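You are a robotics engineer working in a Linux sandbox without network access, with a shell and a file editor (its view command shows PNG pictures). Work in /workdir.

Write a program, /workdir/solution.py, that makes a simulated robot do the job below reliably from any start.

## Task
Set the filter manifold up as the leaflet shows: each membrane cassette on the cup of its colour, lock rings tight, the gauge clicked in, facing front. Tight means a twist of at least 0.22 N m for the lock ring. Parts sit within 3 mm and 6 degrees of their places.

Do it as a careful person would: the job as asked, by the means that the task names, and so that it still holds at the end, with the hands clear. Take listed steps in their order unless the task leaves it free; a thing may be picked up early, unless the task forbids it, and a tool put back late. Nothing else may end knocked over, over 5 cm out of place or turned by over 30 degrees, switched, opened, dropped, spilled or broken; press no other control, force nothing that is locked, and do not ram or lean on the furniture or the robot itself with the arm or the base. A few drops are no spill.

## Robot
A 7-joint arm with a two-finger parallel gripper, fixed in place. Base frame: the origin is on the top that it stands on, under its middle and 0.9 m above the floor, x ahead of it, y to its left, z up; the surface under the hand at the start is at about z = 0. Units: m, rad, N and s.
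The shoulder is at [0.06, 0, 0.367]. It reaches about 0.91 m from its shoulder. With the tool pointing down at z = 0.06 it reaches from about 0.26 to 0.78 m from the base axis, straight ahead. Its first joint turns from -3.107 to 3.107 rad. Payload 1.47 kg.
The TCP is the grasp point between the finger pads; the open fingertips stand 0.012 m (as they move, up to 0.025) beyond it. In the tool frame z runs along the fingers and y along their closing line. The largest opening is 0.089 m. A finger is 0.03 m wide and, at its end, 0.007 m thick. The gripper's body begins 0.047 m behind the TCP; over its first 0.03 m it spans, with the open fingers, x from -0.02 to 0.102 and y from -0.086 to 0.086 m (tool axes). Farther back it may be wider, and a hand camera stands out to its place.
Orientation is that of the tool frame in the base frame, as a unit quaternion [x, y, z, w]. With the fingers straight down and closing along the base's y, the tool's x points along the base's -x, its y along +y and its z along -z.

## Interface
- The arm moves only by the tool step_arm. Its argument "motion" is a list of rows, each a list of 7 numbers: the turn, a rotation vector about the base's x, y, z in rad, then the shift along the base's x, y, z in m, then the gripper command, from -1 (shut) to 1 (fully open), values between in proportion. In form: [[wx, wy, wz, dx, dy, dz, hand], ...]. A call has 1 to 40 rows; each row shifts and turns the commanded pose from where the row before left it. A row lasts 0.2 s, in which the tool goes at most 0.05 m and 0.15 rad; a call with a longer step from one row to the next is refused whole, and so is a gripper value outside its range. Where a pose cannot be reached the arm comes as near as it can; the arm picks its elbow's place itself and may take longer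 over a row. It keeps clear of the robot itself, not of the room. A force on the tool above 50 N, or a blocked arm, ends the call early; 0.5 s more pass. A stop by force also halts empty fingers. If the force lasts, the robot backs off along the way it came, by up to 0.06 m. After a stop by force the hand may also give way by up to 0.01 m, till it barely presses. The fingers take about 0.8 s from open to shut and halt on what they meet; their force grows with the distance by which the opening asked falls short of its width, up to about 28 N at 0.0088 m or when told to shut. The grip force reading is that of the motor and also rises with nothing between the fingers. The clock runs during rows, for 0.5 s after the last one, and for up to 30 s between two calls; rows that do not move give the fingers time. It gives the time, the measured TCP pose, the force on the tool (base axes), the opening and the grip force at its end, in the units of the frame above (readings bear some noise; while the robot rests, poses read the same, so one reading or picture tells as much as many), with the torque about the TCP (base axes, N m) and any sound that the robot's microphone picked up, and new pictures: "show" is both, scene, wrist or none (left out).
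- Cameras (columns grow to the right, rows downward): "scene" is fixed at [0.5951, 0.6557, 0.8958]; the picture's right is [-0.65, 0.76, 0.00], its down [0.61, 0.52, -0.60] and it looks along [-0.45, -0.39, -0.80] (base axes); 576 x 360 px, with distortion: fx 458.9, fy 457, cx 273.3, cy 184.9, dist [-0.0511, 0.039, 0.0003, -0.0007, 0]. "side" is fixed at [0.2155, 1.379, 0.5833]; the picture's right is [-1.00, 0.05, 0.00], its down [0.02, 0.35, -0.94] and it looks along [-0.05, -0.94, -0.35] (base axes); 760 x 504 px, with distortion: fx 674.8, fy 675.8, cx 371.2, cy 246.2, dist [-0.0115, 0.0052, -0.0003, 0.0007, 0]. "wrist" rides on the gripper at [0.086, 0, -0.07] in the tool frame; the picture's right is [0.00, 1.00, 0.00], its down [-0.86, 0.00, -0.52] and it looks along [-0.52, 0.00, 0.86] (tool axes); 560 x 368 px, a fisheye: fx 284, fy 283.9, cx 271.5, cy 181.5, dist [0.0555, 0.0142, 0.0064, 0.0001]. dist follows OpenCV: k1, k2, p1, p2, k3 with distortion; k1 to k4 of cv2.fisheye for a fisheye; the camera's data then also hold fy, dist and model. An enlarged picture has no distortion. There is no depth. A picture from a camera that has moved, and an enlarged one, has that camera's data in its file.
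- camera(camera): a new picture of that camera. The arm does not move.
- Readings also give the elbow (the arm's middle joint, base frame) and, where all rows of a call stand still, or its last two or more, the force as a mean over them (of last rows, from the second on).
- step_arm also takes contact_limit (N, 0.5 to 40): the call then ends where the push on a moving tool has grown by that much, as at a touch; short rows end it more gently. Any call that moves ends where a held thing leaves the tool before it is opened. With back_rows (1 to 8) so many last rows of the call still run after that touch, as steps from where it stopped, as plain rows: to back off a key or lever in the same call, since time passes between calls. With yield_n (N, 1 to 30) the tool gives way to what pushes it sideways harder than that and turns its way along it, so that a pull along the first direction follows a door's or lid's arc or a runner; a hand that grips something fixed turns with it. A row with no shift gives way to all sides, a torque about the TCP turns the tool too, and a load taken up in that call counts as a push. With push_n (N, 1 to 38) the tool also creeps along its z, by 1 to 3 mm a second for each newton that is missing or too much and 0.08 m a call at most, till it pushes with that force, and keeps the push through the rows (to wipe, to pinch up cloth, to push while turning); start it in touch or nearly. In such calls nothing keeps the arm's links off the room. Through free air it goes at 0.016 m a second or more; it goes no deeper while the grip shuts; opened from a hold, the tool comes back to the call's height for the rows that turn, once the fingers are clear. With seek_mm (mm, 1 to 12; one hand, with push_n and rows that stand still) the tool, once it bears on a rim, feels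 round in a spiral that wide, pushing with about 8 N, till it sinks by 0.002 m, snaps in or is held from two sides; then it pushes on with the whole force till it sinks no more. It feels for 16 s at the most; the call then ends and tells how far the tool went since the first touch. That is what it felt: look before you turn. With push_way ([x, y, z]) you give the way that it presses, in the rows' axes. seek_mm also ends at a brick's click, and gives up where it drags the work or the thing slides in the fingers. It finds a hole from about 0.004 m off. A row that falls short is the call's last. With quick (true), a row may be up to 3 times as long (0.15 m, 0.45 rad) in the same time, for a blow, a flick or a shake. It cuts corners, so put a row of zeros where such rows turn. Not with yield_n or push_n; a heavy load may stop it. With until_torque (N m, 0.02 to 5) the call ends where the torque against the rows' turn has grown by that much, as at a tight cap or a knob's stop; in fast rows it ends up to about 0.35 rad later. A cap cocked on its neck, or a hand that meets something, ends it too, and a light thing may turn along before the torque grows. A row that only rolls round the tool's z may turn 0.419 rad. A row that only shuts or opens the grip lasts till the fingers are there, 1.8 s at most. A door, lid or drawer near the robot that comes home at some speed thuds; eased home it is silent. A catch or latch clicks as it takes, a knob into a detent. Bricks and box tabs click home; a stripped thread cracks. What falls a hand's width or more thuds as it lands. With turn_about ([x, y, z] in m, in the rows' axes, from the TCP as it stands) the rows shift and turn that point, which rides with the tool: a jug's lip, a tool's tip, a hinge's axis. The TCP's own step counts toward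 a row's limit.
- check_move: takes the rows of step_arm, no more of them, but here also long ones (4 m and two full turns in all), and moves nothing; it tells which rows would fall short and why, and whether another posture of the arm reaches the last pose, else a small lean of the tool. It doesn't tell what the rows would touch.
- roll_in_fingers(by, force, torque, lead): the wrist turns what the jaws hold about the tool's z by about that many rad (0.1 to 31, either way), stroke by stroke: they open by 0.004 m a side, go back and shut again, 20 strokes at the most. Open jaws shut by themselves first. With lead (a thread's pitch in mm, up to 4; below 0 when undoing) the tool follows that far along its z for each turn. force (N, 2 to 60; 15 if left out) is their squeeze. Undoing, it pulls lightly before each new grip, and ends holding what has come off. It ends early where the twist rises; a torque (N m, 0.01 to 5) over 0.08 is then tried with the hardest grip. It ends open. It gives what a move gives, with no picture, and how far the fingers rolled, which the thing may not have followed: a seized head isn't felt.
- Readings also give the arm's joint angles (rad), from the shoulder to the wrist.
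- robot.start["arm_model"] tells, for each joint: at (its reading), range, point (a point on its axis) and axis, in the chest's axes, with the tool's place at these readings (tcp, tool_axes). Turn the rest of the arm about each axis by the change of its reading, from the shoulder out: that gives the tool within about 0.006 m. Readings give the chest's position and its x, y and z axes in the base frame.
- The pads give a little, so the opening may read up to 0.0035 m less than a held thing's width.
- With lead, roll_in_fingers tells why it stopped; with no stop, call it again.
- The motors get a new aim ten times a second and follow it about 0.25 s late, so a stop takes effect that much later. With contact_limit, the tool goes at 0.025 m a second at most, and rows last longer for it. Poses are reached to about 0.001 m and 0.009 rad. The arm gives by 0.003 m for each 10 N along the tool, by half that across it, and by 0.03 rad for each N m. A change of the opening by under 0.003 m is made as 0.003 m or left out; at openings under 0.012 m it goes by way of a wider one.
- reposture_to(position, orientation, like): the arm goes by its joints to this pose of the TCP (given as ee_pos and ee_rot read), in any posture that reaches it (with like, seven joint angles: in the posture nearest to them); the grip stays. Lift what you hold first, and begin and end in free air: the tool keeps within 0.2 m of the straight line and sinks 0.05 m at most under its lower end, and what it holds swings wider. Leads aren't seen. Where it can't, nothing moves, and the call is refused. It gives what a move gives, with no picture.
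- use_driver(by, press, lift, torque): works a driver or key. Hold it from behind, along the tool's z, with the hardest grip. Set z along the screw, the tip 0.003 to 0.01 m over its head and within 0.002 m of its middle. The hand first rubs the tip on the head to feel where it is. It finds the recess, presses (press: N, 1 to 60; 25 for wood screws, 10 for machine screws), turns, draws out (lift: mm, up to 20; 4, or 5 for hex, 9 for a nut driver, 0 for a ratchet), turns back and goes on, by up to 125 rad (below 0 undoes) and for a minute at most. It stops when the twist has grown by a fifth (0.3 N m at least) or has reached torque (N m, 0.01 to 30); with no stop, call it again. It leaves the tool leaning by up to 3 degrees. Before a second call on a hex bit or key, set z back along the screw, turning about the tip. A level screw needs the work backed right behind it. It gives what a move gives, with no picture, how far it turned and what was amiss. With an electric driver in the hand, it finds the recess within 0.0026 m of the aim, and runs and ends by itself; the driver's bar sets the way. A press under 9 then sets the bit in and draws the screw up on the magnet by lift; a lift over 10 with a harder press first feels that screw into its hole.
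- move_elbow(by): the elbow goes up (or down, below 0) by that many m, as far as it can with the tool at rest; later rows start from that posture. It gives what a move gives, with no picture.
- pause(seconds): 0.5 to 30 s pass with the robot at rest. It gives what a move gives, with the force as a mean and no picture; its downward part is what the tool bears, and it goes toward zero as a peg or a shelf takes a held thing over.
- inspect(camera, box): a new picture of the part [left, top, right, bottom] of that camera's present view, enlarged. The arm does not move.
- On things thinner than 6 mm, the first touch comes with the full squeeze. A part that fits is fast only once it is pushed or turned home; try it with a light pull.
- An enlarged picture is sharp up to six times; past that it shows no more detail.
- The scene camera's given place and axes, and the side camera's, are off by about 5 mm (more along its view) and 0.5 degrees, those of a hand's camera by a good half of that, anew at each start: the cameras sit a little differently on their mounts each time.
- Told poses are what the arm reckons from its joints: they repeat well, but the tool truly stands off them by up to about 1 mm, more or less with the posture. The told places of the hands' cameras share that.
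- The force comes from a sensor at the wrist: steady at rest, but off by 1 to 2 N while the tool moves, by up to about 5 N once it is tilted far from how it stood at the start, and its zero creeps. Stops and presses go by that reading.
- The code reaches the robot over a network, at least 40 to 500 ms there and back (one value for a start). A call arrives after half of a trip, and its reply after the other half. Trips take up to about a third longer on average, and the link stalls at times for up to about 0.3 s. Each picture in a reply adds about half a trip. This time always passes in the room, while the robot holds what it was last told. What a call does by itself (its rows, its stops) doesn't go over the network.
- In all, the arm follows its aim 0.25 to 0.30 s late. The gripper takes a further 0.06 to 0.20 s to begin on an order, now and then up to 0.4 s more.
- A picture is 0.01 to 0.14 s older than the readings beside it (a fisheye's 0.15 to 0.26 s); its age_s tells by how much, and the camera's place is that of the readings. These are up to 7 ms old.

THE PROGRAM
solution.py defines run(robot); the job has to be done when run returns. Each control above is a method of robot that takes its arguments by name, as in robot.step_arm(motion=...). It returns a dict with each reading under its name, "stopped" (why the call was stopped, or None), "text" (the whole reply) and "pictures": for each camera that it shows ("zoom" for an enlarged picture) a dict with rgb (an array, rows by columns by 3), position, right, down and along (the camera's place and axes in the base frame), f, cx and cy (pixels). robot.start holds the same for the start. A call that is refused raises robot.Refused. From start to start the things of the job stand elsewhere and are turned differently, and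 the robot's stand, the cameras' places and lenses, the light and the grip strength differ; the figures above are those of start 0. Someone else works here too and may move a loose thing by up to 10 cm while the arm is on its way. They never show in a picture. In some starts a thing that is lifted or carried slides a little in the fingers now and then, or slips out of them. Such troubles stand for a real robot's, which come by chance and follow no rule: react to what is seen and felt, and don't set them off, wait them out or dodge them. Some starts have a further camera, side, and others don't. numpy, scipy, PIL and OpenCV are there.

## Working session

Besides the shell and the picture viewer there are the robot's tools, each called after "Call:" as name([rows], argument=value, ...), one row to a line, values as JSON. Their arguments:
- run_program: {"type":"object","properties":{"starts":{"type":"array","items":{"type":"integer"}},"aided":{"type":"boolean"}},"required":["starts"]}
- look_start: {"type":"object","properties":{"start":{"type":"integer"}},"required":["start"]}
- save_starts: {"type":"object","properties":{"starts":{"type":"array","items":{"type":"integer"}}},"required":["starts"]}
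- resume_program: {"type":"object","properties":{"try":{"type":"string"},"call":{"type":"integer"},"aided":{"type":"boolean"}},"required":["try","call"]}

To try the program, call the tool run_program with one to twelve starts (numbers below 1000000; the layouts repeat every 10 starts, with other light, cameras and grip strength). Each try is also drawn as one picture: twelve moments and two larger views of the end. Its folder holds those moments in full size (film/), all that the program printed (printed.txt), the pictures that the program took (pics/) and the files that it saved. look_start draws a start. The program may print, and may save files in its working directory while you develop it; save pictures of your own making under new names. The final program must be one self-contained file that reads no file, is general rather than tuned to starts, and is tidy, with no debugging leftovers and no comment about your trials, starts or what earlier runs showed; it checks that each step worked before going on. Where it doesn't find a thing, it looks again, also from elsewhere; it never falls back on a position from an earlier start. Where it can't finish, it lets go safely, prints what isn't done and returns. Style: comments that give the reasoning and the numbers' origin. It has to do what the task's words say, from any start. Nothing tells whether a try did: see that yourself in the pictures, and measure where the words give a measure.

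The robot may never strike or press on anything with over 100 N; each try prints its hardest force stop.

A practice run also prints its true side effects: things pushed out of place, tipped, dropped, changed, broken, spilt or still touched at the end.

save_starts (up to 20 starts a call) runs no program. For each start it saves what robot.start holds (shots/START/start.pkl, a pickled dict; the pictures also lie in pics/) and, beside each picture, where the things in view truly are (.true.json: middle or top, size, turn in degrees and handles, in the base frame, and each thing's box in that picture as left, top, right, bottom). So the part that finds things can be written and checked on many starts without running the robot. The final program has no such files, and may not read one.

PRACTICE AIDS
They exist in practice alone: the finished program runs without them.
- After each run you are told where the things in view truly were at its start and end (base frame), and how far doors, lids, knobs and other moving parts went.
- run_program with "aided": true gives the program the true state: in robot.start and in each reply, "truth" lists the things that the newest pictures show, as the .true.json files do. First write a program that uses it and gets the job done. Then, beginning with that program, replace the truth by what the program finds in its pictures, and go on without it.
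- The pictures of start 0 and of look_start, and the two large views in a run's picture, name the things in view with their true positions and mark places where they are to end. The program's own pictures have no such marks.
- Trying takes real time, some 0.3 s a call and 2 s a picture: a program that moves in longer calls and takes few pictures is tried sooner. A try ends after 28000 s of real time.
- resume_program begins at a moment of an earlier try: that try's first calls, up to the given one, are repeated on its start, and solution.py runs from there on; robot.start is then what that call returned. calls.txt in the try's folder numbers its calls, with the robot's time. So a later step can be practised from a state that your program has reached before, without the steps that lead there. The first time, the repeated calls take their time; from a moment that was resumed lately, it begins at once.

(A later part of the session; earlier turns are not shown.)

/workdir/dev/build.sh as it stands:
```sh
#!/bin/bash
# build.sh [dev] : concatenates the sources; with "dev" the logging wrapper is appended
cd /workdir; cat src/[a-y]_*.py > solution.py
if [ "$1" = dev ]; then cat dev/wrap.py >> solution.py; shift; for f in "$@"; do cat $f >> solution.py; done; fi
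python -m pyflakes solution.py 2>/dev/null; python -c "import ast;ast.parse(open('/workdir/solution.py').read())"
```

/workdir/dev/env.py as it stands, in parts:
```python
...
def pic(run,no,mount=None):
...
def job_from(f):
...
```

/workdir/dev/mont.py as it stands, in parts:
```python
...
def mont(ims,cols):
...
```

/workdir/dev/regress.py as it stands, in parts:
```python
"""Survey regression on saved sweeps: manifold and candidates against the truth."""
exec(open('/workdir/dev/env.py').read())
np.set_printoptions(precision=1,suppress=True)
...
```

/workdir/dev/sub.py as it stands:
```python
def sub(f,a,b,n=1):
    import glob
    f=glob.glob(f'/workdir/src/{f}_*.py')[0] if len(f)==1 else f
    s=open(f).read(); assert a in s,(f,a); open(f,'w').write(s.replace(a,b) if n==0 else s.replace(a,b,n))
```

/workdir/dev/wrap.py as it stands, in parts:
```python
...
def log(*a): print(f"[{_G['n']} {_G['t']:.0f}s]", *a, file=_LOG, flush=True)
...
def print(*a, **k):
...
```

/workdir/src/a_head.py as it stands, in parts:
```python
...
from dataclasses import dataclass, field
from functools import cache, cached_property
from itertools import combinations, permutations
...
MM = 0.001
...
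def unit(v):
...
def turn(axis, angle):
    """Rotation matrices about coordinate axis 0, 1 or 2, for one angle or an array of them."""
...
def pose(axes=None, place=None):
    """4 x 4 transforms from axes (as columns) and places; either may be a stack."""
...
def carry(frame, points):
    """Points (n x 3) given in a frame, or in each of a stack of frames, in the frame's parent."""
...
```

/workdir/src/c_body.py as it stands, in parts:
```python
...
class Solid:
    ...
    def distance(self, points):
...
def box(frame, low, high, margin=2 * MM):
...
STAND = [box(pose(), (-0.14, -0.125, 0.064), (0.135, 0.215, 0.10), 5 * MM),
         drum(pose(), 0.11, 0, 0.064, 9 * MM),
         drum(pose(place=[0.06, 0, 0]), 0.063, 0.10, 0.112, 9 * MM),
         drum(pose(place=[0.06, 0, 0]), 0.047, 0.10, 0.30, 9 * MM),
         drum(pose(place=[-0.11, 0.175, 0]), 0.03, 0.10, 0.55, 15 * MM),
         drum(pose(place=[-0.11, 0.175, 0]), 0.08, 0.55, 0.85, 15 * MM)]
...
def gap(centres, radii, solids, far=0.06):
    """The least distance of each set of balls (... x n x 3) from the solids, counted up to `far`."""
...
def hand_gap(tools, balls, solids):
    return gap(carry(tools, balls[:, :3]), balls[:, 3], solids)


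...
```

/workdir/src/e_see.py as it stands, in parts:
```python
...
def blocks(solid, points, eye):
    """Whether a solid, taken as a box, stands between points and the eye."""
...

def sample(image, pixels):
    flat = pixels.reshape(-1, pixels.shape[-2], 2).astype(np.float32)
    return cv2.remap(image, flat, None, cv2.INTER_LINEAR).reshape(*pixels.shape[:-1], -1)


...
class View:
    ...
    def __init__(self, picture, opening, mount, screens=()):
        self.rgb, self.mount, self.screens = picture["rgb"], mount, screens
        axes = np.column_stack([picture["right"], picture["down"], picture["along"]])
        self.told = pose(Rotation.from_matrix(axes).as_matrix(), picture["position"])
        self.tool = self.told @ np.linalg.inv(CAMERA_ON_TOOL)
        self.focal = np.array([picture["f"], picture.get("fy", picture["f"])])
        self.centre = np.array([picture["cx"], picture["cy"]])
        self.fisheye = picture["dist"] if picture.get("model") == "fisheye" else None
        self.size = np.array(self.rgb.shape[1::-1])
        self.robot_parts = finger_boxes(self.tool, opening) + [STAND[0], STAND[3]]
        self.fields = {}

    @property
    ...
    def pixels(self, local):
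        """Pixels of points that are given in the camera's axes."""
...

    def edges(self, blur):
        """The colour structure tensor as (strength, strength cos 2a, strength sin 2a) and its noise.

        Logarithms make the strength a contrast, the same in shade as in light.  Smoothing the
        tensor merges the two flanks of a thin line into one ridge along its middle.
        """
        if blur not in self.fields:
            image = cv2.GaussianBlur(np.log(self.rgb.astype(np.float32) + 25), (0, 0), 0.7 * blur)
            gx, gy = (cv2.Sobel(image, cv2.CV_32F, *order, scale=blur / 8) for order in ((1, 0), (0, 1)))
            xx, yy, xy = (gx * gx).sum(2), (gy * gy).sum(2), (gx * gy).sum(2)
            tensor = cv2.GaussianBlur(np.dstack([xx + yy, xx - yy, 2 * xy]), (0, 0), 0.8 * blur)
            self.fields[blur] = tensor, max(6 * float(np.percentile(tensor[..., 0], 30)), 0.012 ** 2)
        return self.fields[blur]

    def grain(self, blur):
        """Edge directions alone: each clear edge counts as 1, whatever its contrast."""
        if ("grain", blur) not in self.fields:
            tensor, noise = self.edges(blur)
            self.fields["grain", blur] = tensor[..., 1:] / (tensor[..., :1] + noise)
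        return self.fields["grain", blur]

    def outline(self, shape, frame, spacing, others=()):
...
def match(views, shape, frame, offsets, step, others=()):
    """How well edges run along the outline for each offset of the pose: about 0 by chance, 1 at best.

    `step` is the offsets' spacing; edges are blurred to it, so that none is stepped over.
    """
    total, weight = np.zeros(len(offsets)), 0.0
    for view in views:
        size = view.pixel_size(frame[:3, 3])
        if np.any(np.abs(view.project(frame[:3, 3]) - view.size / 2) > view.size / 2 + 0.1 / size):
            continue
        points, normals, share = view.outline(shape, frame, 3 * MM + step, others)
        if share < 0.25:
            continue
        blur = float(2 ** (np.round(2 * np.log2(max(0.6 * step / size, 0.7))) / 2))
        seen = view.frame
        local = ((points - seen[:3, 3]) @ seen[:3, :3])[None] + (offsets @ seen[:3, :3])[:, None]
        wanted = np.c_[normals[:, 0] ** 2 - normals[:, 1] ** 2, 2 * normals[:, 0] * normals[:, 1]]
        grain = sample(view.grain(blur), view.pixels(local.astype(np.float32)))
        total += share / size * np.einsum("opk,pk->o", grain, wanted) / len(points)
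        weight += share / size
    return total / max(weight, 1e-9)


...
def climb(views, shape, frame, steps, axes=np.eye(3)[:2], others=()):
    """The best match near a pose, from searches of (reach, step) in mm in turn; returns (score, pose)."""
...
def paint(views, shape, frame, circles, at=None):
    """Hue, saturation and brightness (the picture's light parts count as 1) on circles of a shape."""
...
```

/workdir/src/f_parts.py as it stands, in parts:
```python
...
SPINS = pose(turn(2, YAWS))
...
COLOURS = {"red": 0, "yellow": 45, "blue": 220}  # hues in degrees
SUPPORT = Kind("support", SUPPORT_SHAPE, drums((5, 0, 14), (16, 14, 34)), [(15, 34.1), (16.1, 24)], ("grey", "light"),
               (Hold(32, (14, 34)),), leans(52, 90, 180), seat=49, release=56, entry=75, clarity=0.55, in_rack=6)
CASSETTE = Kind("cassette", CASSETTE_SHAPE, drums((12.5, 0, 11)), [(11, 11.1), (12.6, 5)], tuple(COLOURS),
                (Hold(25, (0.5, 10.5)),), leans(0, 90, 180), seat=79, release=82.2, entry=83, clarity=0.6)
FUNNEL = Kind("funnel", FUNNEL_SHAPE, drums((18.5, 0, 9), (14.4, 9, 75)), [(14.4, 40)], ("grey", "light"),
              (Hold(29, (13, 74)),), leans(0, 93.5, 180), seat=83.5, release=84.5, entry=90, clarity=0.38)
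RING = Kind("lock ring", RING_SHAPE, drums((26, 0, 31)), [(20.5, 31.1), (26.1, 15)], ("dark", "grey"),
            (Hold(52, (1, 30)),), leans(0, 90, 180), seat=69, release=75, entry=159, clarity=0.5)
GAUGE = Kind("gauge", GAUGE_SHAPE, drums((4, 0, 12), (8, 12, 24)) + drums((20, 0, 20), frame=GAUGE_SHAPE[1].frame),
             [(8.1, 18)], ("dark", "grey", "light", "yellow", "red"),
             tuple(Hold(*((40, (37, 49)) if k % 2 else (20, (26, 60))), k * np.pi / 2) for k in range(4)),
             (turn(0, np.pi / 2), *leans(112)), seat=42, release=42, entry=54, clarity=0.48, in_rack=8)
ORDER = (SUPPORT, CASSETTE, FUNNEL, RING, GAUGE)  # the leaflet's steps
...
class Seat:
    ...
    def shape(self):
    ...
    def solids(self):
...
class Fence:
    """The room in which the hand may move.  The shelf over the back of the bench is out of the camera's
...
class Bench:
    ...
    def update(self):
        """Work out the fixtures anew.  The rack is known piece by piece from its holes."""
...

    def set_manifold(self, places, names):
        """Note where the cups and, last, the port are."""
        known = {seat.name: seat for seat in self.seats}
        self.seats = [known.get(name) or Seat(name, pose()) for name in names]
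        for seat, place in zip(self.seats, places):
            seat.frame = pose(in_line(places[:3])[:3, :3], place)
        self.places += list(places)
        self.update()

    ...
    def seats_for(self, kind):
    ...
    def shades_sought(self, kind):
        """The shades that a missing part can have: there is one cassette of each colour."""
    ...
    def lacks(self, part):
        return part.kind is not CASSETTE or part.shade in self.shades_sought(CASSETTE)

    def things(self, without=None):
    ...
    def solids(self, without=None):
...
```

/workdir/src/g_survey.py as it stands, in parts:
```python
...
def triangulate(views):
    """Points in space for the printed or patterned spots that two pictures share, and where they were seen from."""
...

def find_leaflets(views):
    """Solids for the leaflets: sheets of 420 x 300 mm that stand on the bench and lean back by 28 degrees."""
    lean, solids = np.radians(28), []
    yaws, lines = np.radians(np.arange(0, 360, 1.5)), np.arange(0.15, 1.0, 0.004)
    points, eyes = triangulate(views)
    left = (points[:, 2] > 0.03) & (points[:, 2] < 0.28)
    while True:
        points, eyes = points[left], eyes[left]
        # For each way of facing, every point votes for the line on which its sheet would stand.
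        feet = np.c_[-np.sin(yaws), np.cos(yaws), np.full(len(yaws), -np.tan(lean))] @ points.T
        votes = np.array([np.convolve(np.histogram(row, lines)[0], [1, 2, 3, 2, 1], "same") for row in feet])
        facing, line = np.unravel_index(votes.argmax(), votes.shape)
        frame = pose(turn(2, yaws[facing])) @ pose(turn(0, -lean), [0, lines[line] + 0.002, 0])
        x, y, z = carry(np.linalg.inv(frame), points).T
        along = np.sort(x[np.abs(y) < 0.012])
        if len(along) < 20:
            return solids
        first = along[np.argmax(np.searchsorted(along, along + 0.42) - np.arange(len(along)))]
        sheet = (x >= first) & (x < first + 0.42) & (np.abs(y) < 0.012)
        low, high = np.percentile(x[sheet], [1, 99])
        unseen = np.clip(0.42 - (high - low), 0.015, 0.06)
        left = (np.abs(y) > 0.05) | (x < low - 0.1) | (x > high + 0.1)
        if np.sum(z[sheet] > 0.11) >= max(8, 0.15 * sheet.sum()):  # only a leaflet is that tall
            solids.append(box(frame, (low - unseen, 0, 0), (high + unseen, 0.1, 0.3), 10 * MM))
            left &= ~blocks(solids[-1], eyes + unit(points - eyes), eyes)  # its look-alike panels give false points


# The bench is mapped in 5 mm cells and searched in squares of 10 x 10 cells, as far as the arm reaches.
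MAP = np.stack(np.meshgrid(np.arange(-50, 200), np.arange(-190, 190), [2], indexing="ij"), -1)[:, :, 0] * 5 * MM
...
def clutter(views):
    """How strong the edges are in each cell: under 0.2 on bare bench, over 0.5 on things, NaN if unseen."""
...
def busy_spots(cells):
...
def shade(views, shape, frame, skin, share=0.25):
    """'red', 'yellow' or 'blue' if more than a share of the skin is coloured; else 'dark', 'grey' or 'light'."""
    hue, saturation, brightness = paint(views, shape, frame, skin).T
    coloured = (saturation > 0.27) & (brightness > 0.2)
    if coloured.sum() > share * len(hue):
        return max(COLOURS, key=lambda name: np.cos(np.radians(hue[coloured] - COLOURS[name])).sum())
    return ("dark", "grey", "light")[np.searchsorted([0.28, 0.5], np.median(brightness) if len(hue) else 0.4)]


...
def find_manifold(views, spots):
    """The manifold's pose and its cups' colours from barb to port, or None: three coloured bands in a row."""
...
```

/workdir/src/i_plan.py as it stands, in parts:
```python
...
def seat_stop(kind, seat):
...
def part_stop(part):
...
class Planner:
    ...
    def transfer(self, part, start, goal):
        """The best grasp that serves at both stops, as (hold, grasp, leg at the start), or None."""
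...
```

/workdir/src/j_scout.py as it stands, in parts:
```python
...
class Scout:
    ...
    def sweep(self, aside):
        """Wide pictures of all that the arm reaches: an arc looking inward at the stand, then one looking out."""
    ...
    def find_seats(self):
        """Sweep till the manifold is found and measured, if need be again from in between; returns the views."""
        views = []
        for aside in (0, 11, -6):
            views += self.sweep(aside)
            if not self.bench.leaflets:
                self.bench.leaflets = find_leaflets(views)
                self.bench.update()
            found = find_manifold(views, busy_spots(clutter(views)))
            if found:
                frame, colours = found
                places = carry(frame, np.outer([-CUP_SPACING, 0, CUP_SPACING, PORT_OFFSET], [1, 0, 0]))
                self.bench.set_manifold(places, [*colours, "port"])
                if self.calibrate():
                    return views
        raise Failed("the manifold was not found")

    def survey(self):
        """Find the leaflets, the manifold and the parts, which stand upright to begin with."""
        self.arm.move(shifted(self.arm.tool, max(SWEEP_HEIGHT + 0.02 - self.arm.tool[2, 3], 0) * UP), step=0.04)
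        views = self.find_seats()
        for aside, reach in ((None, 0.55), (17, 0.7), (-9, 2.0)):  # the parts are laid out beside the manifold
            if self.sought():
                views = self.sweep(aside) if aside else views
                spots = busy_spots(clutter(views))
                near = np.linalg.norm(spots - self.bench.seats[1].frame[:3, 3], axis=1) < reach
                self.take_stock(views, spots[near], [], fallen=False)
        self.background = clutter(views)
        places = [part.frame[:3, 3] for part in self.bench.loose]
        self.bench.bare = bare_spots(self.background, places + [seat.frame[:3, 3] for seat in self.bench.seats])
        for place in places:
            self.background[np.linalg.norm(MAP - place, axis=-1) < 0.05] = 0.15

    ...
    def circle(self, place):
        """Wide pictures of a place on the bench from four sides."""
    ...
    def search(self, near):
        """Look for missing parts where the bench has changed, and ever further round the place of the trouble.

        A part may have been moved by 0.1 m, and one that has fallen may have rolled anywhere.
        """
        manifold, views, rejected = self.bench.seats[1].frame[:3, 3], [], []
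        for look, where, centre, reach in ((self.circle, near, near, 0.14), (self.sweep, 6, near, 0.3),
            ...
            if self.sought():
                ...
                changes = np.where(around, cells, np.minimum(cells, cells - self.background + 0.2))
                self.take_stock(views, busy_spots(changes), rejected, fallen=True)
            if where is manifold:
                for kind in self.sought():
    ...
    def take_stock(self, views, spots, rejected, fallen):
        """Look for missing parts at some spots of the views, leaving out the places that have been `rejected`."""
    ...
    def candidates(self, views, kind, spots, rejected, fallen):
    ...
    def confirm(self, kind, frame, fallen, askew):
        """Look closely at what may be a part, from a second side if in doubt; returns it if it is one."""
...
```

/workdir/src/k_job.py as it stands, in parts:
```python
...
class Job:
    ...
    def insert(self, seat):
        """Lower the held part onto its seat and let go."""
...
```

View /workdir/dev/v.png

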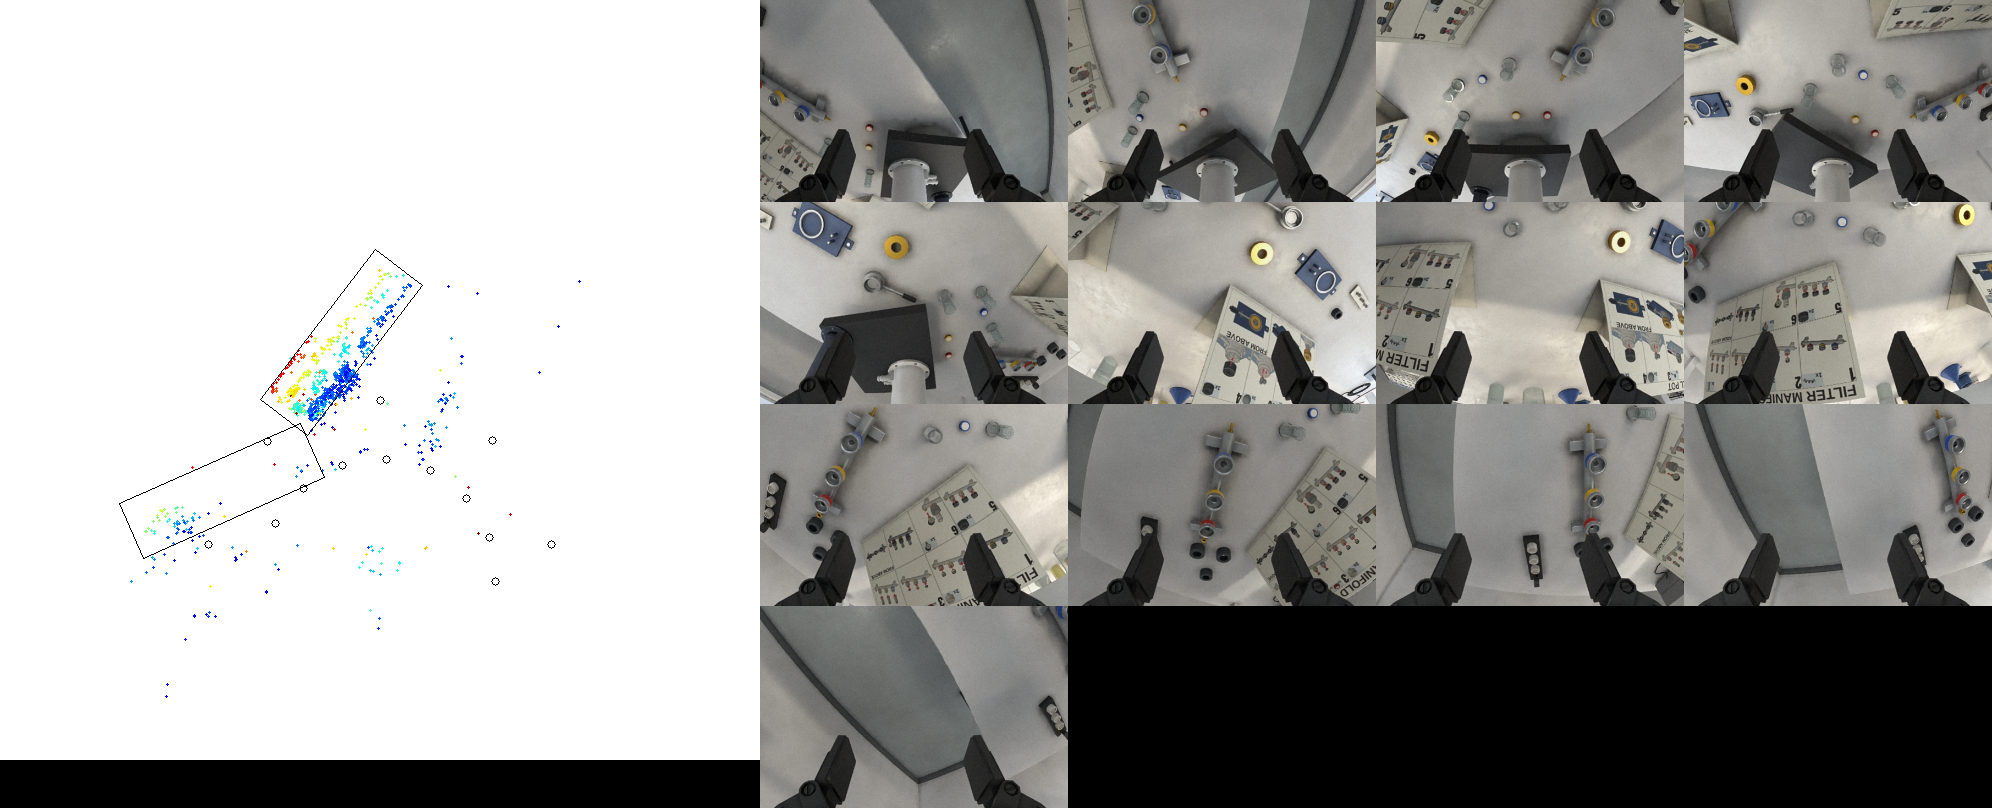

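```bash
cd /workdir && python - <<'E'
import sys; sys.path.insert(0,'dev')
from sub import sub
# memory
sub('e',"""        self.fields = {}
""","""        self.grains = {}
""")
sub('e','''        if blur not in self.fields:
            image = cv2.GaussianBlur(np.log(self.rgb.astype(np.float32) + 25), (0, 0), 0.7 * blur)
            gx, gy = (cv2.Sobel(image, cv2.CV_32F, *order, scale=blur / 8) for order in ((1, 0), (0, 1)))
            xx, yy, xy = (gx * gx).sum(2), (gy * gy).sum(2), (gx * gy).sum(2)
            tensor = cv2.GaussianBlur(np.dstack([xx + yy, xx - yy, 2 * xy]), (0, 0), 0.8 * blur)
            self.fields[blur] = tensor, max(6 * float(np.percentile(tensor[..., 0], 30)), 0.012 ** 2)
        return self.fields[blur]
''','''        image = cv2.GaussianBlur(np.log(self.rgb.astype(np.float32) + 25), (0, 0), 0.7 * blur)
        gx, gy = (cv2.Sobel(image, cv2.CV_32F, *order, scale=blur / 8) for order in ((1, 0), (0, 1)))
        xx, yy, xy = (np.einsum("ijk,ijk->ij", a, b) for a, b in ((gx, gx), (gy, gy), (gx, gy)))
        tensor = cv2.GaussianBlur(np.dstack([xx + yy, xx - yy, 2 * xy]), (0, 0), 0.8 * blur)
        return tensor, max(6 * float(np.percentile(tensor[::2, ::2, 0], 30)), 0.012 ** 2)
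''')
sub('e','''    def edges(self, blur):
''','''    @lru_cache(maxsize=4)
    def edges(self, blur):
''')
sub('e','''    def grain(self, blur):
        """Edge directions alone: each clear edge counts as 1, whatever its contrast."""
        if ("grain", blur) not in self.fields:
            tensor, noise = self.edges(blur)
            self.fields["grain", blur] = tensor[..., 1:] / (tensor[..., :1] + noise)
        return self.fields["grain", blur]
''','''    def grain(self, blur, pixels):
        """Edge directions alone at some pixels: each clear edge counts as 1, whatever its contrast."""
        if blur not in self.grains:
            tensor, noise = self.edges(blur)
            self.grains[blur] = np.uint8(127 * tensor[..., 1:] / (tensor[..., :1] + noise) + 128.5)  # to save memory
        return (sample(self.grains[blur], pixels, 128) - np.float32(128)) / 127
''')
sub('e','''def sample(image, pixels):
    flat = pixels.reshape(-1, pixels.shape[-2], 2).astype(np.float32)
    return cv2.remap(image, flat, None, cv2.INTER_LINEAR).reshape(*pixels.shape[:-1], -1)
''','''def sample(image, pixels, outside=0):
    flat = pixels.reshape(-1, pixels.shape[-2], 2).astype(np.float32)
    return cv2.remap(image, flat, None, cv2.INTER_LINEAR, borderValue=[outside] * 3).reshape(*pixels.shape[:-1], -1)
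''')
sub('e',"grain = sample(view.grain(blur), view.pixels(local.astype(np.float32)))","grain = view.grain(blur, view.pixels(local.astype(np.float32)))")
sub('a',"import cache, cached_property","import cache, cached_property, lru_cache")
E
grep -n "fields" src/*.py dev/*.py | head; python - <<'E'
s=open('/workdir/src/g_survey.py').read()
a=s.index('def find_leaflets'); b=s.index('# The bench is mapped')
new='''def sheet_through(points):
    """The plane through the most points that leans back as a leaflet does, by 28 degrees; it has x along its foot.

    Also returns which of the points make up the largest patch on it without a gap wider than a blank panel.
    """
    lean, yaws, lines = np.radians(28), np.radians(np.arange(0, 360, 1.5)), np.arange(0.15, 1.0, 0.004)
    # For each way of facing, every point votes for the line on which its sheet would stand.
    feet = np.c_[-np.sin(yaws), np.cos(yaws), np.full(len(yaws), -np.tan(lean))] @ points.T
    votes = np.array([np.convolve(np.histogram(row, lines)[0], [1, 2, 3, 2, 1], "same") for row in feet])
    facing, line = np.unravel_index(votes.argmax(), votes.shape)
    frame = pose(turn(2, yaws[facing])) @ pose(turn(0, -lean), [0, lines[line] + 0.002, 0])
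    x, y, _ = carry(np.linalg.inv(frame), points).T
    on_plane = np.flatnonzero(np.abs(y) < 0.012)
    on_plane = on_plane[np.argsort(x[on_plane])]
    return frame, max(np.split(on_plane, np.flatnonzero(np.diff(x[on_plane]) > 0.09) + 1), key=len)


def find_leaflets(views):
    """Solids for the leaflets: sheets of 420 x 300 mm that stand on the bench."""
    solids, (points, eyes) = [], triangulate(views)
    left = (points[:, 2] > 0.03) & (points[:, 2] < 0.28)
    while True:
        points, eyes = points[left], eyes[left]
        patch = points[sheet_through(points)[1]]
        if len(patch) < 20:
            return solids
        near = points[np.linalg.norm(points[:, None] - patch, axis=-1).min(1) < 0.04]  # far points would skew it
        frame, patch = sheet_through(near)
        along, _, up = carry(np.linalg.inv(frame), near[patch]).T
        first = np.sort(along)[np.argmax(np.searchsorted(np.sort(along), np.sort(along) + 0.42) - np.arange(len(along)))]
        low, high = np.percentile(along[(along >= first) & (along < first + 0.42)], [1, 99])
        unseen = np.clip(0.42 - (high - low), 0.015, 0.06)
        x, y, _ = carry(np.linalg.inv(frame), points).T
        left = (np.abs(y) > 0.05) | (x < low - 0.1) | (x > high + 0.1)
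        if np.sum(up > 0.11) >= max(8, 0.15 * len(up)):  # only a leaflet is that tall
            solids.append(box(frame, (low - unseen, 0, 0), (high + unseen, 0.1, 0.3), 10 * MM))
            left &= ~blocks(solids[-1], eyes + unit(points - eyes), eyes)  # its look-alike panels give false points


'''
open('/workdir/src/g_survey.py','w').write(s[:a]+new+s[b:])
E
cat > dev/leaf.py <<'E'
exec(open('/workdir/dev/env.py').read())
def sweep_of(run):
    V=[]
    for n in range(1,15):
        try: v=pic(run,n,pose())
        except FileNotFoundError: break
        if v.fisheye is None: break
        V.append(v)
    return V
ims=[]
for run in sys.argv[1:]:
    V=sweep_of(run); T=list({t['name']+str(t['centre']):t for v in V for t in v.p['truth']}.values())
    P,E=triangulate(V); P=P[(P[:,2]>.03)&(P[:,2]<.28)]
    im=np.full((380,380,3),255,np.uint8)
    def px(p): return (int(190-p[1]*200),int(260-p[0]*200))
    for p in P: im[px(p)[1]%380,px(p)[0]%380]=cv2.applyColorMap(np.uint8([[p[2]/.28*255]]),cv2.COLORMAP_JET)[0,0]
    out=''
    for t in T:
        if 'leaflet' in t['name']:
            f=pose(turn(2,np.radians(t['yaw'])),t['centre']); cv2.polylines(im,[np.array([px(p) for p in carry(f,[[-.21,-.07,0],[.21,-.07,0],[.21,.07,0],[-.21,.07,0]])])],True,(0,200,0))
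        else: cv2.circle(im,px(t['centre']),3,(200,0,200),1)
    for s in find_leaflets(V):
        c=carry(s.frame,np.array([[-1,-1,-1],[1,-1,-1],[1,-1,1],[-1,-1,1]])*s.half); cv2.polylines(im,[np.array([px(p) for p in c])],True,(0,0,0))
    cv2.putText(im,run,(5,15),0,.5,(0,0,0)); ims.append(im)
cv2.imwrite('/workdir/dev/v.png',mont(ims,5))
E
python dev/leaf.py 036_start4{0..9}
```

```text
(no output)
```

View /workdir/dev/v.png

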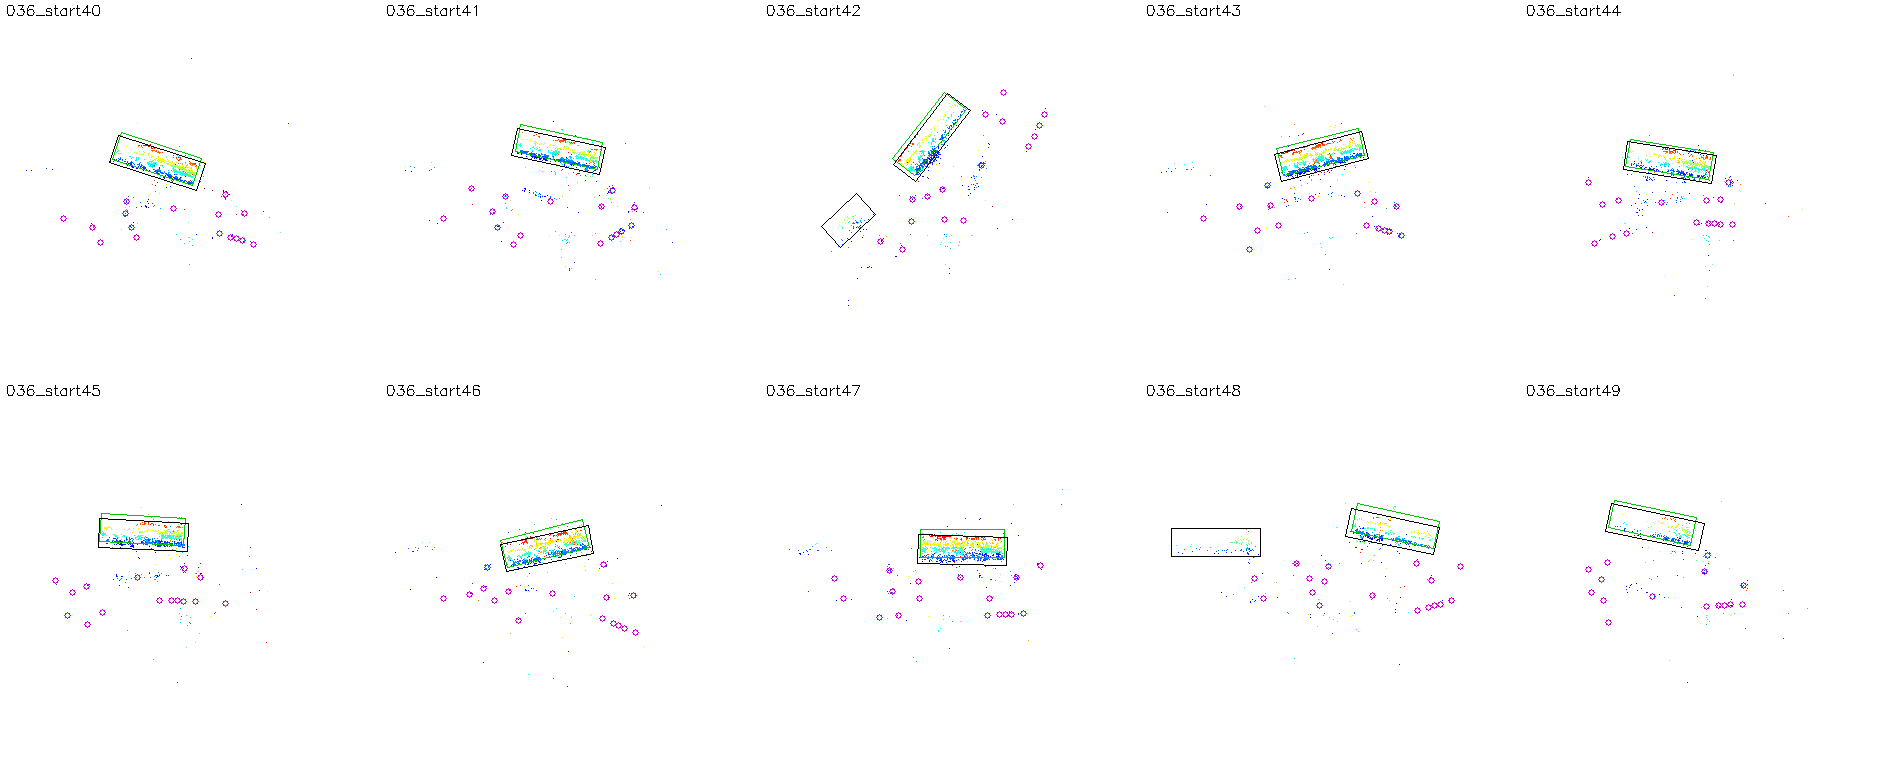

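```bash
cd /workdir && python - <<'E'
s=open('/workdir/src/g_survey.py').read()
a=s.index('def sheet_through'); b=s.index('# The bench is mapped')
new='''def sheet_through(points):
    """The plane through the most points that leans back by 28 degrees, as a leaflet does, with x along its foot.

    Also returns, in its frame and by rising x, the largest patch of points on it with no gap wider than a panel.
    """
    lean, yaws, lines = np.radians(28), np.radians(np.arange(0, 360, 1.5)), np.arange(0.15, 1.0, 0.004)
    # For each way of facing, every point votes for the line on which its sheet would stand.
    feet = np.c_[-np.sin(yaws), np.cos(yaws), np.full(len(yaws), -np.tan(lean))] @ points.T
    votes = np.array([np.convolve(np.histogram(row, lines)[0], [1, 2, 3, 2, 1], "same") for row in feet])
    facing, line = np.unravel_index(votes.argmax(), votes.shape)
    frame = pose(turn(2, yaws[facing])) @ pose(turn(0, -lean), [0, lines[line] + 0.002, 0])
    local = carry(np.linalg.inv(frame), points)
    local = local[np.abs(local[:, 1]) < 0.012]
    local = local[np.argsort(local[:, 0])]
    return frame, max(np.split(local, np.flatnonzero(np.diff(local[:, 0]) > 0.09) + 1), key=len)


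def find_leaflets(views):
    """Solids for the leaflets: sheets of 420 x 300 mm that stand on the bench."""
    def beside(low, high):
        x, y, _ = carry(np.linalg.inv(frame), points).T
        return (np.abs(y) < 0.05) & (x > low) & (x < high)

    solids, (points, eyes) = [], triangulate(views)
    left = (points[:, 2] > 0.03) & (points[:, 2] < 0.28)
    while True:
        points, eyes = points[left], eyes[left]
        frame, patch = sheet_through(points)
        if len(patch) < 20:
            return solids
        frame, patch = sheet_through(points[beside(patch[0, 0] - 0.03, patch[-1, 0] + 0.03)])  # strays skew it
        ends = np.searchsorted(patch[:, 0], patch[:, 0] + 0.42)
        first = np.argmax(ends - np.arange(len(ends)))
        low, high = np.percentile(patch[first:ends[first], 0], [1, 99])
        unseen = np.clip(0.42 - (high - low), 0.015, 0.06)
        left = ~beside(low - 0.1, high + 0.1)
        if np.sum(patch[:, 2] > 0.11) >= max(8, 0.15 * len(patch)):  # only a leaflet is that tall
            solids.append(box(frame, (low - unseen, 0, 0), (high + unseen, 0.1, 0.3), 10 * MM))
            left &= ~blocks(solids[-1], eyes + unit(points - eyes), eyes)  # its look-alike panels give false points


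'''
open('/workdir/src/g_survey.py','w').write(s[:a]+new+s[b:])
import sys; sys.path.insert(0,'dev')
from sub import sub
sub('j','''            if not self.bench.leaflets:
                self.bench.leaflets = find_leaflets(views)
                self.bench.update()
''','''            self.bench.set_leaflets(find_leaflets(views))
''')
sub('j','''                views = self.sweep(aside) if aside else views
                spots = busy_spots(clutter(views))
''','''                if aside:
                    views = self.sweep(aside) + views[:14]
                    self.bench.set_leaflets(find_leaflets(views))
                spots = busy_spots(clutter(views))
''')
sub('f','''    def set_manifold(self, places, names):
''','''    def set_leaflets(self, leaflets):
        self.leaflets = leaflets or self.leaflets
        self.update()

    def set_manifold(self, places, names):
''')
sub('j','''                self.take_stock(views, busy_spots(changes), rejected, fallen=True)
''','''                spots = busy_spots(changes)
                within = Fence(self.bench.places).distance(spots) > 0.2 - reach
                self.take_stock(views, spots[within], rejected, fallen=True)
''')
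E
sed -n '/def search/,/def measure_seat/p' src/j_scout.py
```

```text
    def search(self, near):
        """Look for missing parts where the bench has changed, and ever further round the place of the trouble.

        A part may have been moved by 0.1 m, and one that has fallen may have rolled anywhere.
        """
        manifold, views, rejected = self.bench.seats[1].frame[:3, 3], [], []
        for look, where, centre, reach in ((self.circle, near, near, 0.14), (self.sweep, 6, near, 0.3),
                                           (self.circle, manifold, manifold, 0.24), (self.sweep, -11, near, 2.0)):
            if self.sought():
                views += look(where)
                cells = clutter(views)
                around = np.linalg.norm((MAP - centre)[..., :2], axis=-1) < reach
                changes = np.where(around, cells, np.minimum(cells, cells - self.background + 0.2))
                spots = busy_spots(changes)
                within = Fence(self.bench.places).distance(spots) > 0.2 - reach
                self.take_stock(views, spots[within], rejected, fallen=True)
            if where is manifold:
                for kind in self.sought():
                    for seat in self.bench.seats_for(kind):
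                        if self.bench.missing(kind) and kind not in seat.stack:
                            self.look_on(seat, kind)

    def take_stock(self, views, spots, rejected, fallen):
        """Look for missing parts at some spots of the views, leaving out the places that have been `rejected`."""
        for kind in self.sought():
            for rank, frame in enumerate(self.candidates(views, kind, spots, rejected, fallen)):
                if self.bench.missing(kind) and self.vacant(kind, frame, rejected):
                    part = self.confirm(kind, frame, fallen, askew=fallen and rank < 2)
                    if part:
                        self.bench.add(part)
                    else:
                        rejected.append(Part(kind, frame, ""))

    def vacant(self, kind, frame, rejected):
        middle = carry(frame, [kind.middle])[0]
        taken = self.bench.loose + [part for part in rejected if part.kind is kind]
        return (all(solid.distance(middle) > -MM for solid in self.bench.things() + STAND[:2])
                and all(np.linalg.norm((part.middle - middle)[:2]) > 0.015 for part in taken))

    def candidates(self, views, kind, spots, rejected, fallen):
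        def suits(frame):
            share = 0.06 if kind is CASSETTE else 0.4  # at a rough pose the thin coloured rim is mostly missed
            return (self.vacant(kind, frame, rejected)
                    and shade(views, kind.shape, frame, kind.skin, share) in self.bench.shades_sought(kind))

        holes, most = self.bench.holes, self.bench.missing(kind) + 3
        if kind is GAUGE and not fallen:  # it stands next to the supports
            spots = [2 * a - b for a, b in permutations(holes, 2) if np.linalg.norm(a - b) < 0.07] or spots
        found = scan(views, kind.rough, kind.middle, kind.standing + kind.lying * fallen, spots, suits, most)
        if fallen and kind.in_rack:
            found += scan(views, kind.rough, kind.middle, kind.lying, [h + RACK_HEIGHT * UP for h in holes], suits, 2)
        return foremost(found, most)

    def confirm(self, kind, frame, fallen, askew):
        """Look closely at what may be a part, from a second side if in doubt; returns it if it is one."""
        views, middle = [], carry(frame, [kind.middle])[0]
        others = self.bench.shapes(middle)
        starts = frame @ SPINS[:24 if kind is GAUGE else 1:12]  # a gauge may face either way
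        while len(views) < 2 and self.face(kind.shape, frame, middle, views):
            views.append(self.eye.close(middle, kind.size + (0.02 if fallen else 0.014)))
            fits = [locate(views, kind, start, 12, others, np.radians(range(-16, 17, 8))) for start in starts]
            if not fallen and max(quality for _, quality in fits) < 0.4 * kind.clarity:
                break
            if len(views) == 1 and (fallen or kind is GAUGE or fits[0][1] < 1.25 * kind.clarity):
                continue
            if fallen:
                fits.append(locate_fallen(views, kind, middle, others))
            if askew and max(quality for _, quality in fits) < 1.2 * kind.clarity:
                fits.append(locate_askew(views, kind, middle, others))
            found, quality = likeliest(views, kind, fits, others)
            part = described(views, kind, found)
            if quality > kind.clarity and self.bench.lacks(part):
                return part
        return None

    def measure_seat(self, seat, *others):
```

```bash
cd /workdir && python - <<'E'
import sys; sys.path.insert(0,'dev')
from sub import sub
sub('j','''                around = np.linalg.norm((MAP - centre)[..., :2], axis=-1) < reach
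                changes = np.where(around, cells, np.minimum(cells, cells - self.background + 0.2))
                spots = busy_spots(changes)
                within = Fence(self.bench.places).distance(spots) > 0.2 - reach
                self.take_stock(views, spots[within], rejected, fallen=True)
''','''                away = np.linalg.norm((MAP - centre)[..., :2], axis=-1)
                cells = np.where(away < reach, cells, np.minimum(cells, cells - self.background + 0.2))
                cells[(away > 2.5 * reach) | (Fence(self.bench.places).distance(MAP) < 0.06 - 0.1 * reach)] = 0
                self.take_stock(views, busy_spots(cells), rejected, fallen=True)
''')
sub('j','''                    part = self.confirm(kind, frame, fallen, askew=fallen and rank < 2)
''','''                    part = self.confirm(kind, frame, fallen)
''')
sub('j','''            for rank, frame in enumerate(self.candidates(views, kind, spots, rejected, fallen)):
''','''            for frame in self.candidates(views, kind, spots, rejected, fallen):
''')
sub('j','''    def confirm(self, kind, frame, fallen, askew):''','''    def confirm(self, kind, frame, fallen):''')
sub('j','''        starts = frame @ SPINS[:24 if kind is GAUGE else 1:12]  # a gauge may face either way
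''','''        starts = frame @ SPINS[:24 if kind is GAUGE else 1:12]  # a gauge may face either way
        propped = fallen and any(solid.distance(middle) < kind.size for solid in self.bench.things() + STAND[:2])
''')
sub('j','''            if askew and max(''','''            if propped and max(''')
sub('j','''            if quality > kind.clarity and self.bench.lacks(part):
                return part
''','''            # The more ways it may lie, the sooner something else fits its outline, so then its shade counts too.
            if quality > kind.clarity and (self.bench.lacks(part) or not fallen and kind is not CASSETTE):
                return part
''')
sub('f','''        return part.kind is not CASSETTE or part.shade in self.shades_sought(CASSETTE)
''','''        return part.shade in self.shades_sought(part.kind)
''')
E
grep -n "lacks" src/*.py; grep -h "look_on.*sits\|confirm [a-z]" runs/03[0-6]*/log.txt | grep -oE "(support|funnel|lock ring|gauge) (dark|grey|light|red|yellow|blue) mid" | sort | uniq -c; (time python dev/regress.py 036_start4{0,2,4,6,8}) > /tmp/r1.txt 2>&1 & (time python dev/regress.py 036_start4{1,3,5,7,9}) 2>&1; wait; cat /tmp/r1.txt
```

```text
src/f_parts.py:268:    def lacks(self, part):
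src/j_scout.py:217:            if quality > kind.clarity and (self.bench.lacks(part) or not fallen and kind is not CASSETTE):
src/j_scout.py:251:        if quality < 0.85 * kind.clarity or not self.bench.lacks(part):
      1 funnel dark mid
     40 funnel light mid
      4 gauge dark mid
      1 gauge grey mid
      1 gauge yellow mid
     17 lock ring grey mid
     15 lock ring light mid
     25 support light mid
036_start41 ['blue', 'yellow', 'red'] 2mm 28s spots 205 | cassette +++ | lock ring +++ | support +++ | gauge + | funnel +++ 69s
036_start43 ['blue', 'yellow', 'red'] 1mm 37s spots 194 | cassette +++ | lock ring +++ | support +++ | gauge + | funnel +++ 83s
036_start45 ['blue', 'yellow', 'red'] 2mm 32s spots 197 | cassette +++ | lock ring +++ | support +++ | gauge + | funnel +++ 73s
036_start47 ['blue', 'yellow', 'red'] 1mm 35s spots 164 | cassette +++ | lock ring +++ | support +++ | gauge + | funnel +++ 80s
Traceback (most recent call last):
  File "/workdir/dev/regress.py", line 30, in <module>
    for run in sys.argv[1:]: check(run)
                             ~~~~~^^^^^
  File "/workdir/dev/regress.py", line 7, in check
    v=pic(run,n,pose())
  File "<string>", line 16, in pic
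FileNotFoundError: [Errno 2] No such file or directory: '/workdir/runs/036_start49/v014.pkl'

real	4m24.838s
user	5m4.918s
sys	0m1.507s
Traceback (most recent call last):
  File "/workdir/dev/regress.py", line 30, in <module>
    for run in sys.argv[1:]: check(run)
                             ~~~~~^^^^^
  File "/workdir/dev/regress.py", line 7, in check
    v=pic(run,n,pose())
  File "<string>", line 16, in pic
FileNotFoundError: [Errno 2] No such file or directory: '/workdir/runs/036_start40/v014.pkl'

real	0m1.455s
user	0m1.266s
sys	0m0.130s
```

```bash
cd /workdir && sed -i "s/        v=pic(run,n,pose())/        try: v=pic(run,n,pose())\n        except FileNotFoundError: break/" dev/regress.py && cat > /tmp/t.py <<'E'
exec(open('/workdir/dev/env.py').read())
np.set_printoptions(precision=2,suppress=True)
for run in [f'036_start4{i}' for i in range(10)]+['034_start36','035_start30']:
    V=[]
    for n in range(1,15):
        try: v=pic(run,n,pose())
        except FileNotFoundError: break
        if v.fisheye is None: break
        V.append(v)
    T=list({(t['name'],tuple(t['centre'])):t for v in V for t in v.p['truth']}.values()); out=run
    for k in (RING,SUPPORT,FUNNEL):
        b=[]
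        for t in T:
            if t['name'].endswith(k.name):
                f=pose(place=np.array(t['centre'])-k.middle); _,f=climb(V,k.rough,f,[(6,2)])
                h,s,v=paint(V,k.shape,f,k.skin).T; b.append([np.median(v),np.mean((s>.27)&(v>.2))])
        out+=f' | {k.name} {np.array(b)[:,0]} c{np.array(b)[:,1].max():.2f}'
    print(out)
E
python /tmp/t.py & python dev/regress.py 036_start4{0,2,4} ; wait; python dev/regress.py 036_start4{6,8} & python dev/regress.py 036_start49; wait
```

```text
036_start40 | lock ring [0.38 0.4  0.38] c0.00 | support [0.53 0.52 0.64] c0.00 | funnel [0.76 0.79 0.85] c0.00
036_start41 | lock ring [0.4  0.37 0.35] c0.00 | support [0.46 0.58 0.72] c0.00 | funnel [0.78 0.8  0.86] c0.00
036_start42 | lock ring [0.38 0.38 0.42] c0.00 | support [0.86 0.8  0.77] c0.02 | funnel [0.73 0.73 0.71] c0.00
036_start43 | lock ring [0.41 0.4  0.37] c0.00 | support [0.69 0.68 0.73] c0.00 | funnel [0.79 0.74 0.86] c0.00
036_start44 | lock ring [0.39 0.36 0.36] c0.00 | support [0.76 0.7  0.68] c0.00 | funnel [0.75 0.93 0.88] c0.02
036_start45 | lock ring [0.39 0.39 0.36] c0.00 | support [0.83 0.67 0.61] c0.00 | funnel [0.85 0.86 0.89] c0.00
036_start46 | lock ring [0.39 0.39 0.36] c0.00 | support [0.51 0.58 0.59] c0.00 | funnel [0.74 0.83 0.81] c0.00
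036_start47 | lock ring [0.42 0.4  0.42] c0.00 | support [0.58 0.62 0.67] c0.00 | funnel [0.71 0.74 0.76] c0.00
036_start48 | lock ring [0.33 0.33 0.36] c0.00 | support [0.71 0.71 0.72] c0.00 | funnel [0.72 0.67 0.72] c0.00
036_start49 | lock ring [0.4  0.39 0.39] c0.00 | support [0.71 0.62 0.61] c0.00 | funnel [0.87 0.87 0.82] c0.00
034_start36 | lock ring [0.4  0.42 0.37] c0.00 | support [0.47 0.5  0.51] c0.01 | funnel [0.77 0.93 0.86] c0.00
035_start30 | lock ring [0.35 0.39 0.36] c0.00 | support [0.53 0.6  0.61] c0.00 | funnel [0.72 0.74 0.79] c0.00
036_start40 ['blue', 'yellow', 'red'] 1mm 31s spots 189 | cassette +++ | lock ring +++ | support +++ | gauge + | funnel +++ 66s
036_start42 ['blue', 'yellow', 'red'] 2mm 27s spots 194 | cassette +++ | lock ring +++ | support +++ | gauge + | funnel +++ 67s
036_start44 ['blue', 'yellow', 'red'] 3mm 42s spots 181 | cassette +++ | lock ring +++ | support +++ | gauge + | funnel +++ 89s
036_start49 ['blue', 'yellow', 'red'] 1mm 36s spots 190 | cassette +++ | lock ring +++ | support +++ | gauge + | funnel +++ 82s
036_start46 ['blue', 'yellow', 'red'] 5mm 46s spots 198 | cassette +++ | lock ring +++ | support +++ | gauge --+ | funnel -+++ 94s
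036_start48 ['blue', 'yellow', 'red'] 1mm 35s spots 205 | cassette +++ | lock ring +++ | support +++ | gauge + | funnel +++ 74s
```

```bash
cd /workdir && python - <<'E'
import sys; sys.path.insert(0,'dev')
from sub import sub
sub('g','''    """'red', 'yellow' or 'blue' if more than a share of the skin is coloured; else 'dark', 'grey' or 'light'."""''','''    """'red', 'yellow' or 'blue' if more than a share of the skin is coloured; else 'dark' or 'grey'."""''')
sub('g','''    return ("dark", "grey", "light")[np.searchsorted([0.28, 0.5], np.median(brightness) if len(hue) else 0.4)]''','''    return "dark" if len(hue) and np.median(brightness) < 0.3 else "grey"''')
s=open('src/f_parts.py').read()
s=s.replace('("grey", "light")','("grey",)').replace('("dark", "grey", "light", "yellow", "red")','("dark", "grey", "yellow", "red")')
open('src/f_parts.py','w').write(s)
E
grep -n '"light"' src/*.py; python dev/regress.py 036_start4{0,6} & python dev/regress.py 036_start4{4,9}; wait; dev/build.sh dev; cat > /tmp/t.py <<'E'
exec(open('/workdir/dev/env.py').read())
import resource
def rss(): return resource.getrusage(resource.RUSAGE_SELF).ru_maxrss//1024
V=[pic('036_start42',n,pose()) for n in range(1,14)]
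print('views',rss()); L_=find_leaflets(V); print('leaflets',rss()); c=clutter(V); print('clutter',rss()); find_manifold(V,busy_spots(c)); print('manifold',rss())
j,S=job_from('036_start47/s0'+sorted(glob.glob('/workdir/runs/036_start47/s0*'))[0][-7:])
for k in ORDER:
    p=[p for p in j.bench.loose if p.kind is k][0]; j.planner.transfer(p,part_stop(p),seat_stop(k,j.bench.seats_for(k)[0])); print(k.name,rss())
E
python /tmp/t.py
```

```text
036_start44 ['blue', 'yellow', 'red'] 3mm 39s spots 181 | cassette +++ | lock ring +++ | support +++ | gauge + | funnel +++ 83s
036_start40 ['blue', 'yellow', 'red'] 1mm 39s spots 189 | cassette +++ | lock ring +++ | support +++ | gauge + | funnel +++ 83s
036_start49 ['blue', 'yellow', 'red'] 1mm 35s spots 190 | cassette +++ | lock ring +++ | support +++ | gauge + | funnel +++ 72s
036_start46 ['blue', 'yellow', 'red'] 5mm 42s spots 198 | cassette +++ | lock ring +++ | support +++ | gauge --+ | funnel -+++ 80s
views 110
leaflets 163
clutter 163
manifold 175
support 197
cassette 197
funnel 280
lock ring 384
gauge 384
```

```bash
cd /workdir && python - <<'E'
import sys; sys.path.insert(0,'dev')
from sub import sub
sub('c','''    return gap(carry(tools, balls[:, :3]), balls[:, 3], solids)
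''','''    batches = np.array_split(tools.reshape(-1, 4, 4), tools.size // 4000 + 1)  # small batches save memory
    gaps = [gap(carry(batch, balls[:, :3]), balls[:, 3], solids) for batch in batches]
    return np.concatenate(gaps).reshape(tools.shape[:-2])
''')
E
time python /tmp/t.py; dev/build.sh dev
```

```text
views 110
leaflets 163
clutter 163
manifold 175
support 175
cassette 175
funnel 186
lock ring 187
gauge 187
real	0m33.250s
user	0m37.753s
sys	0m0.584s
```

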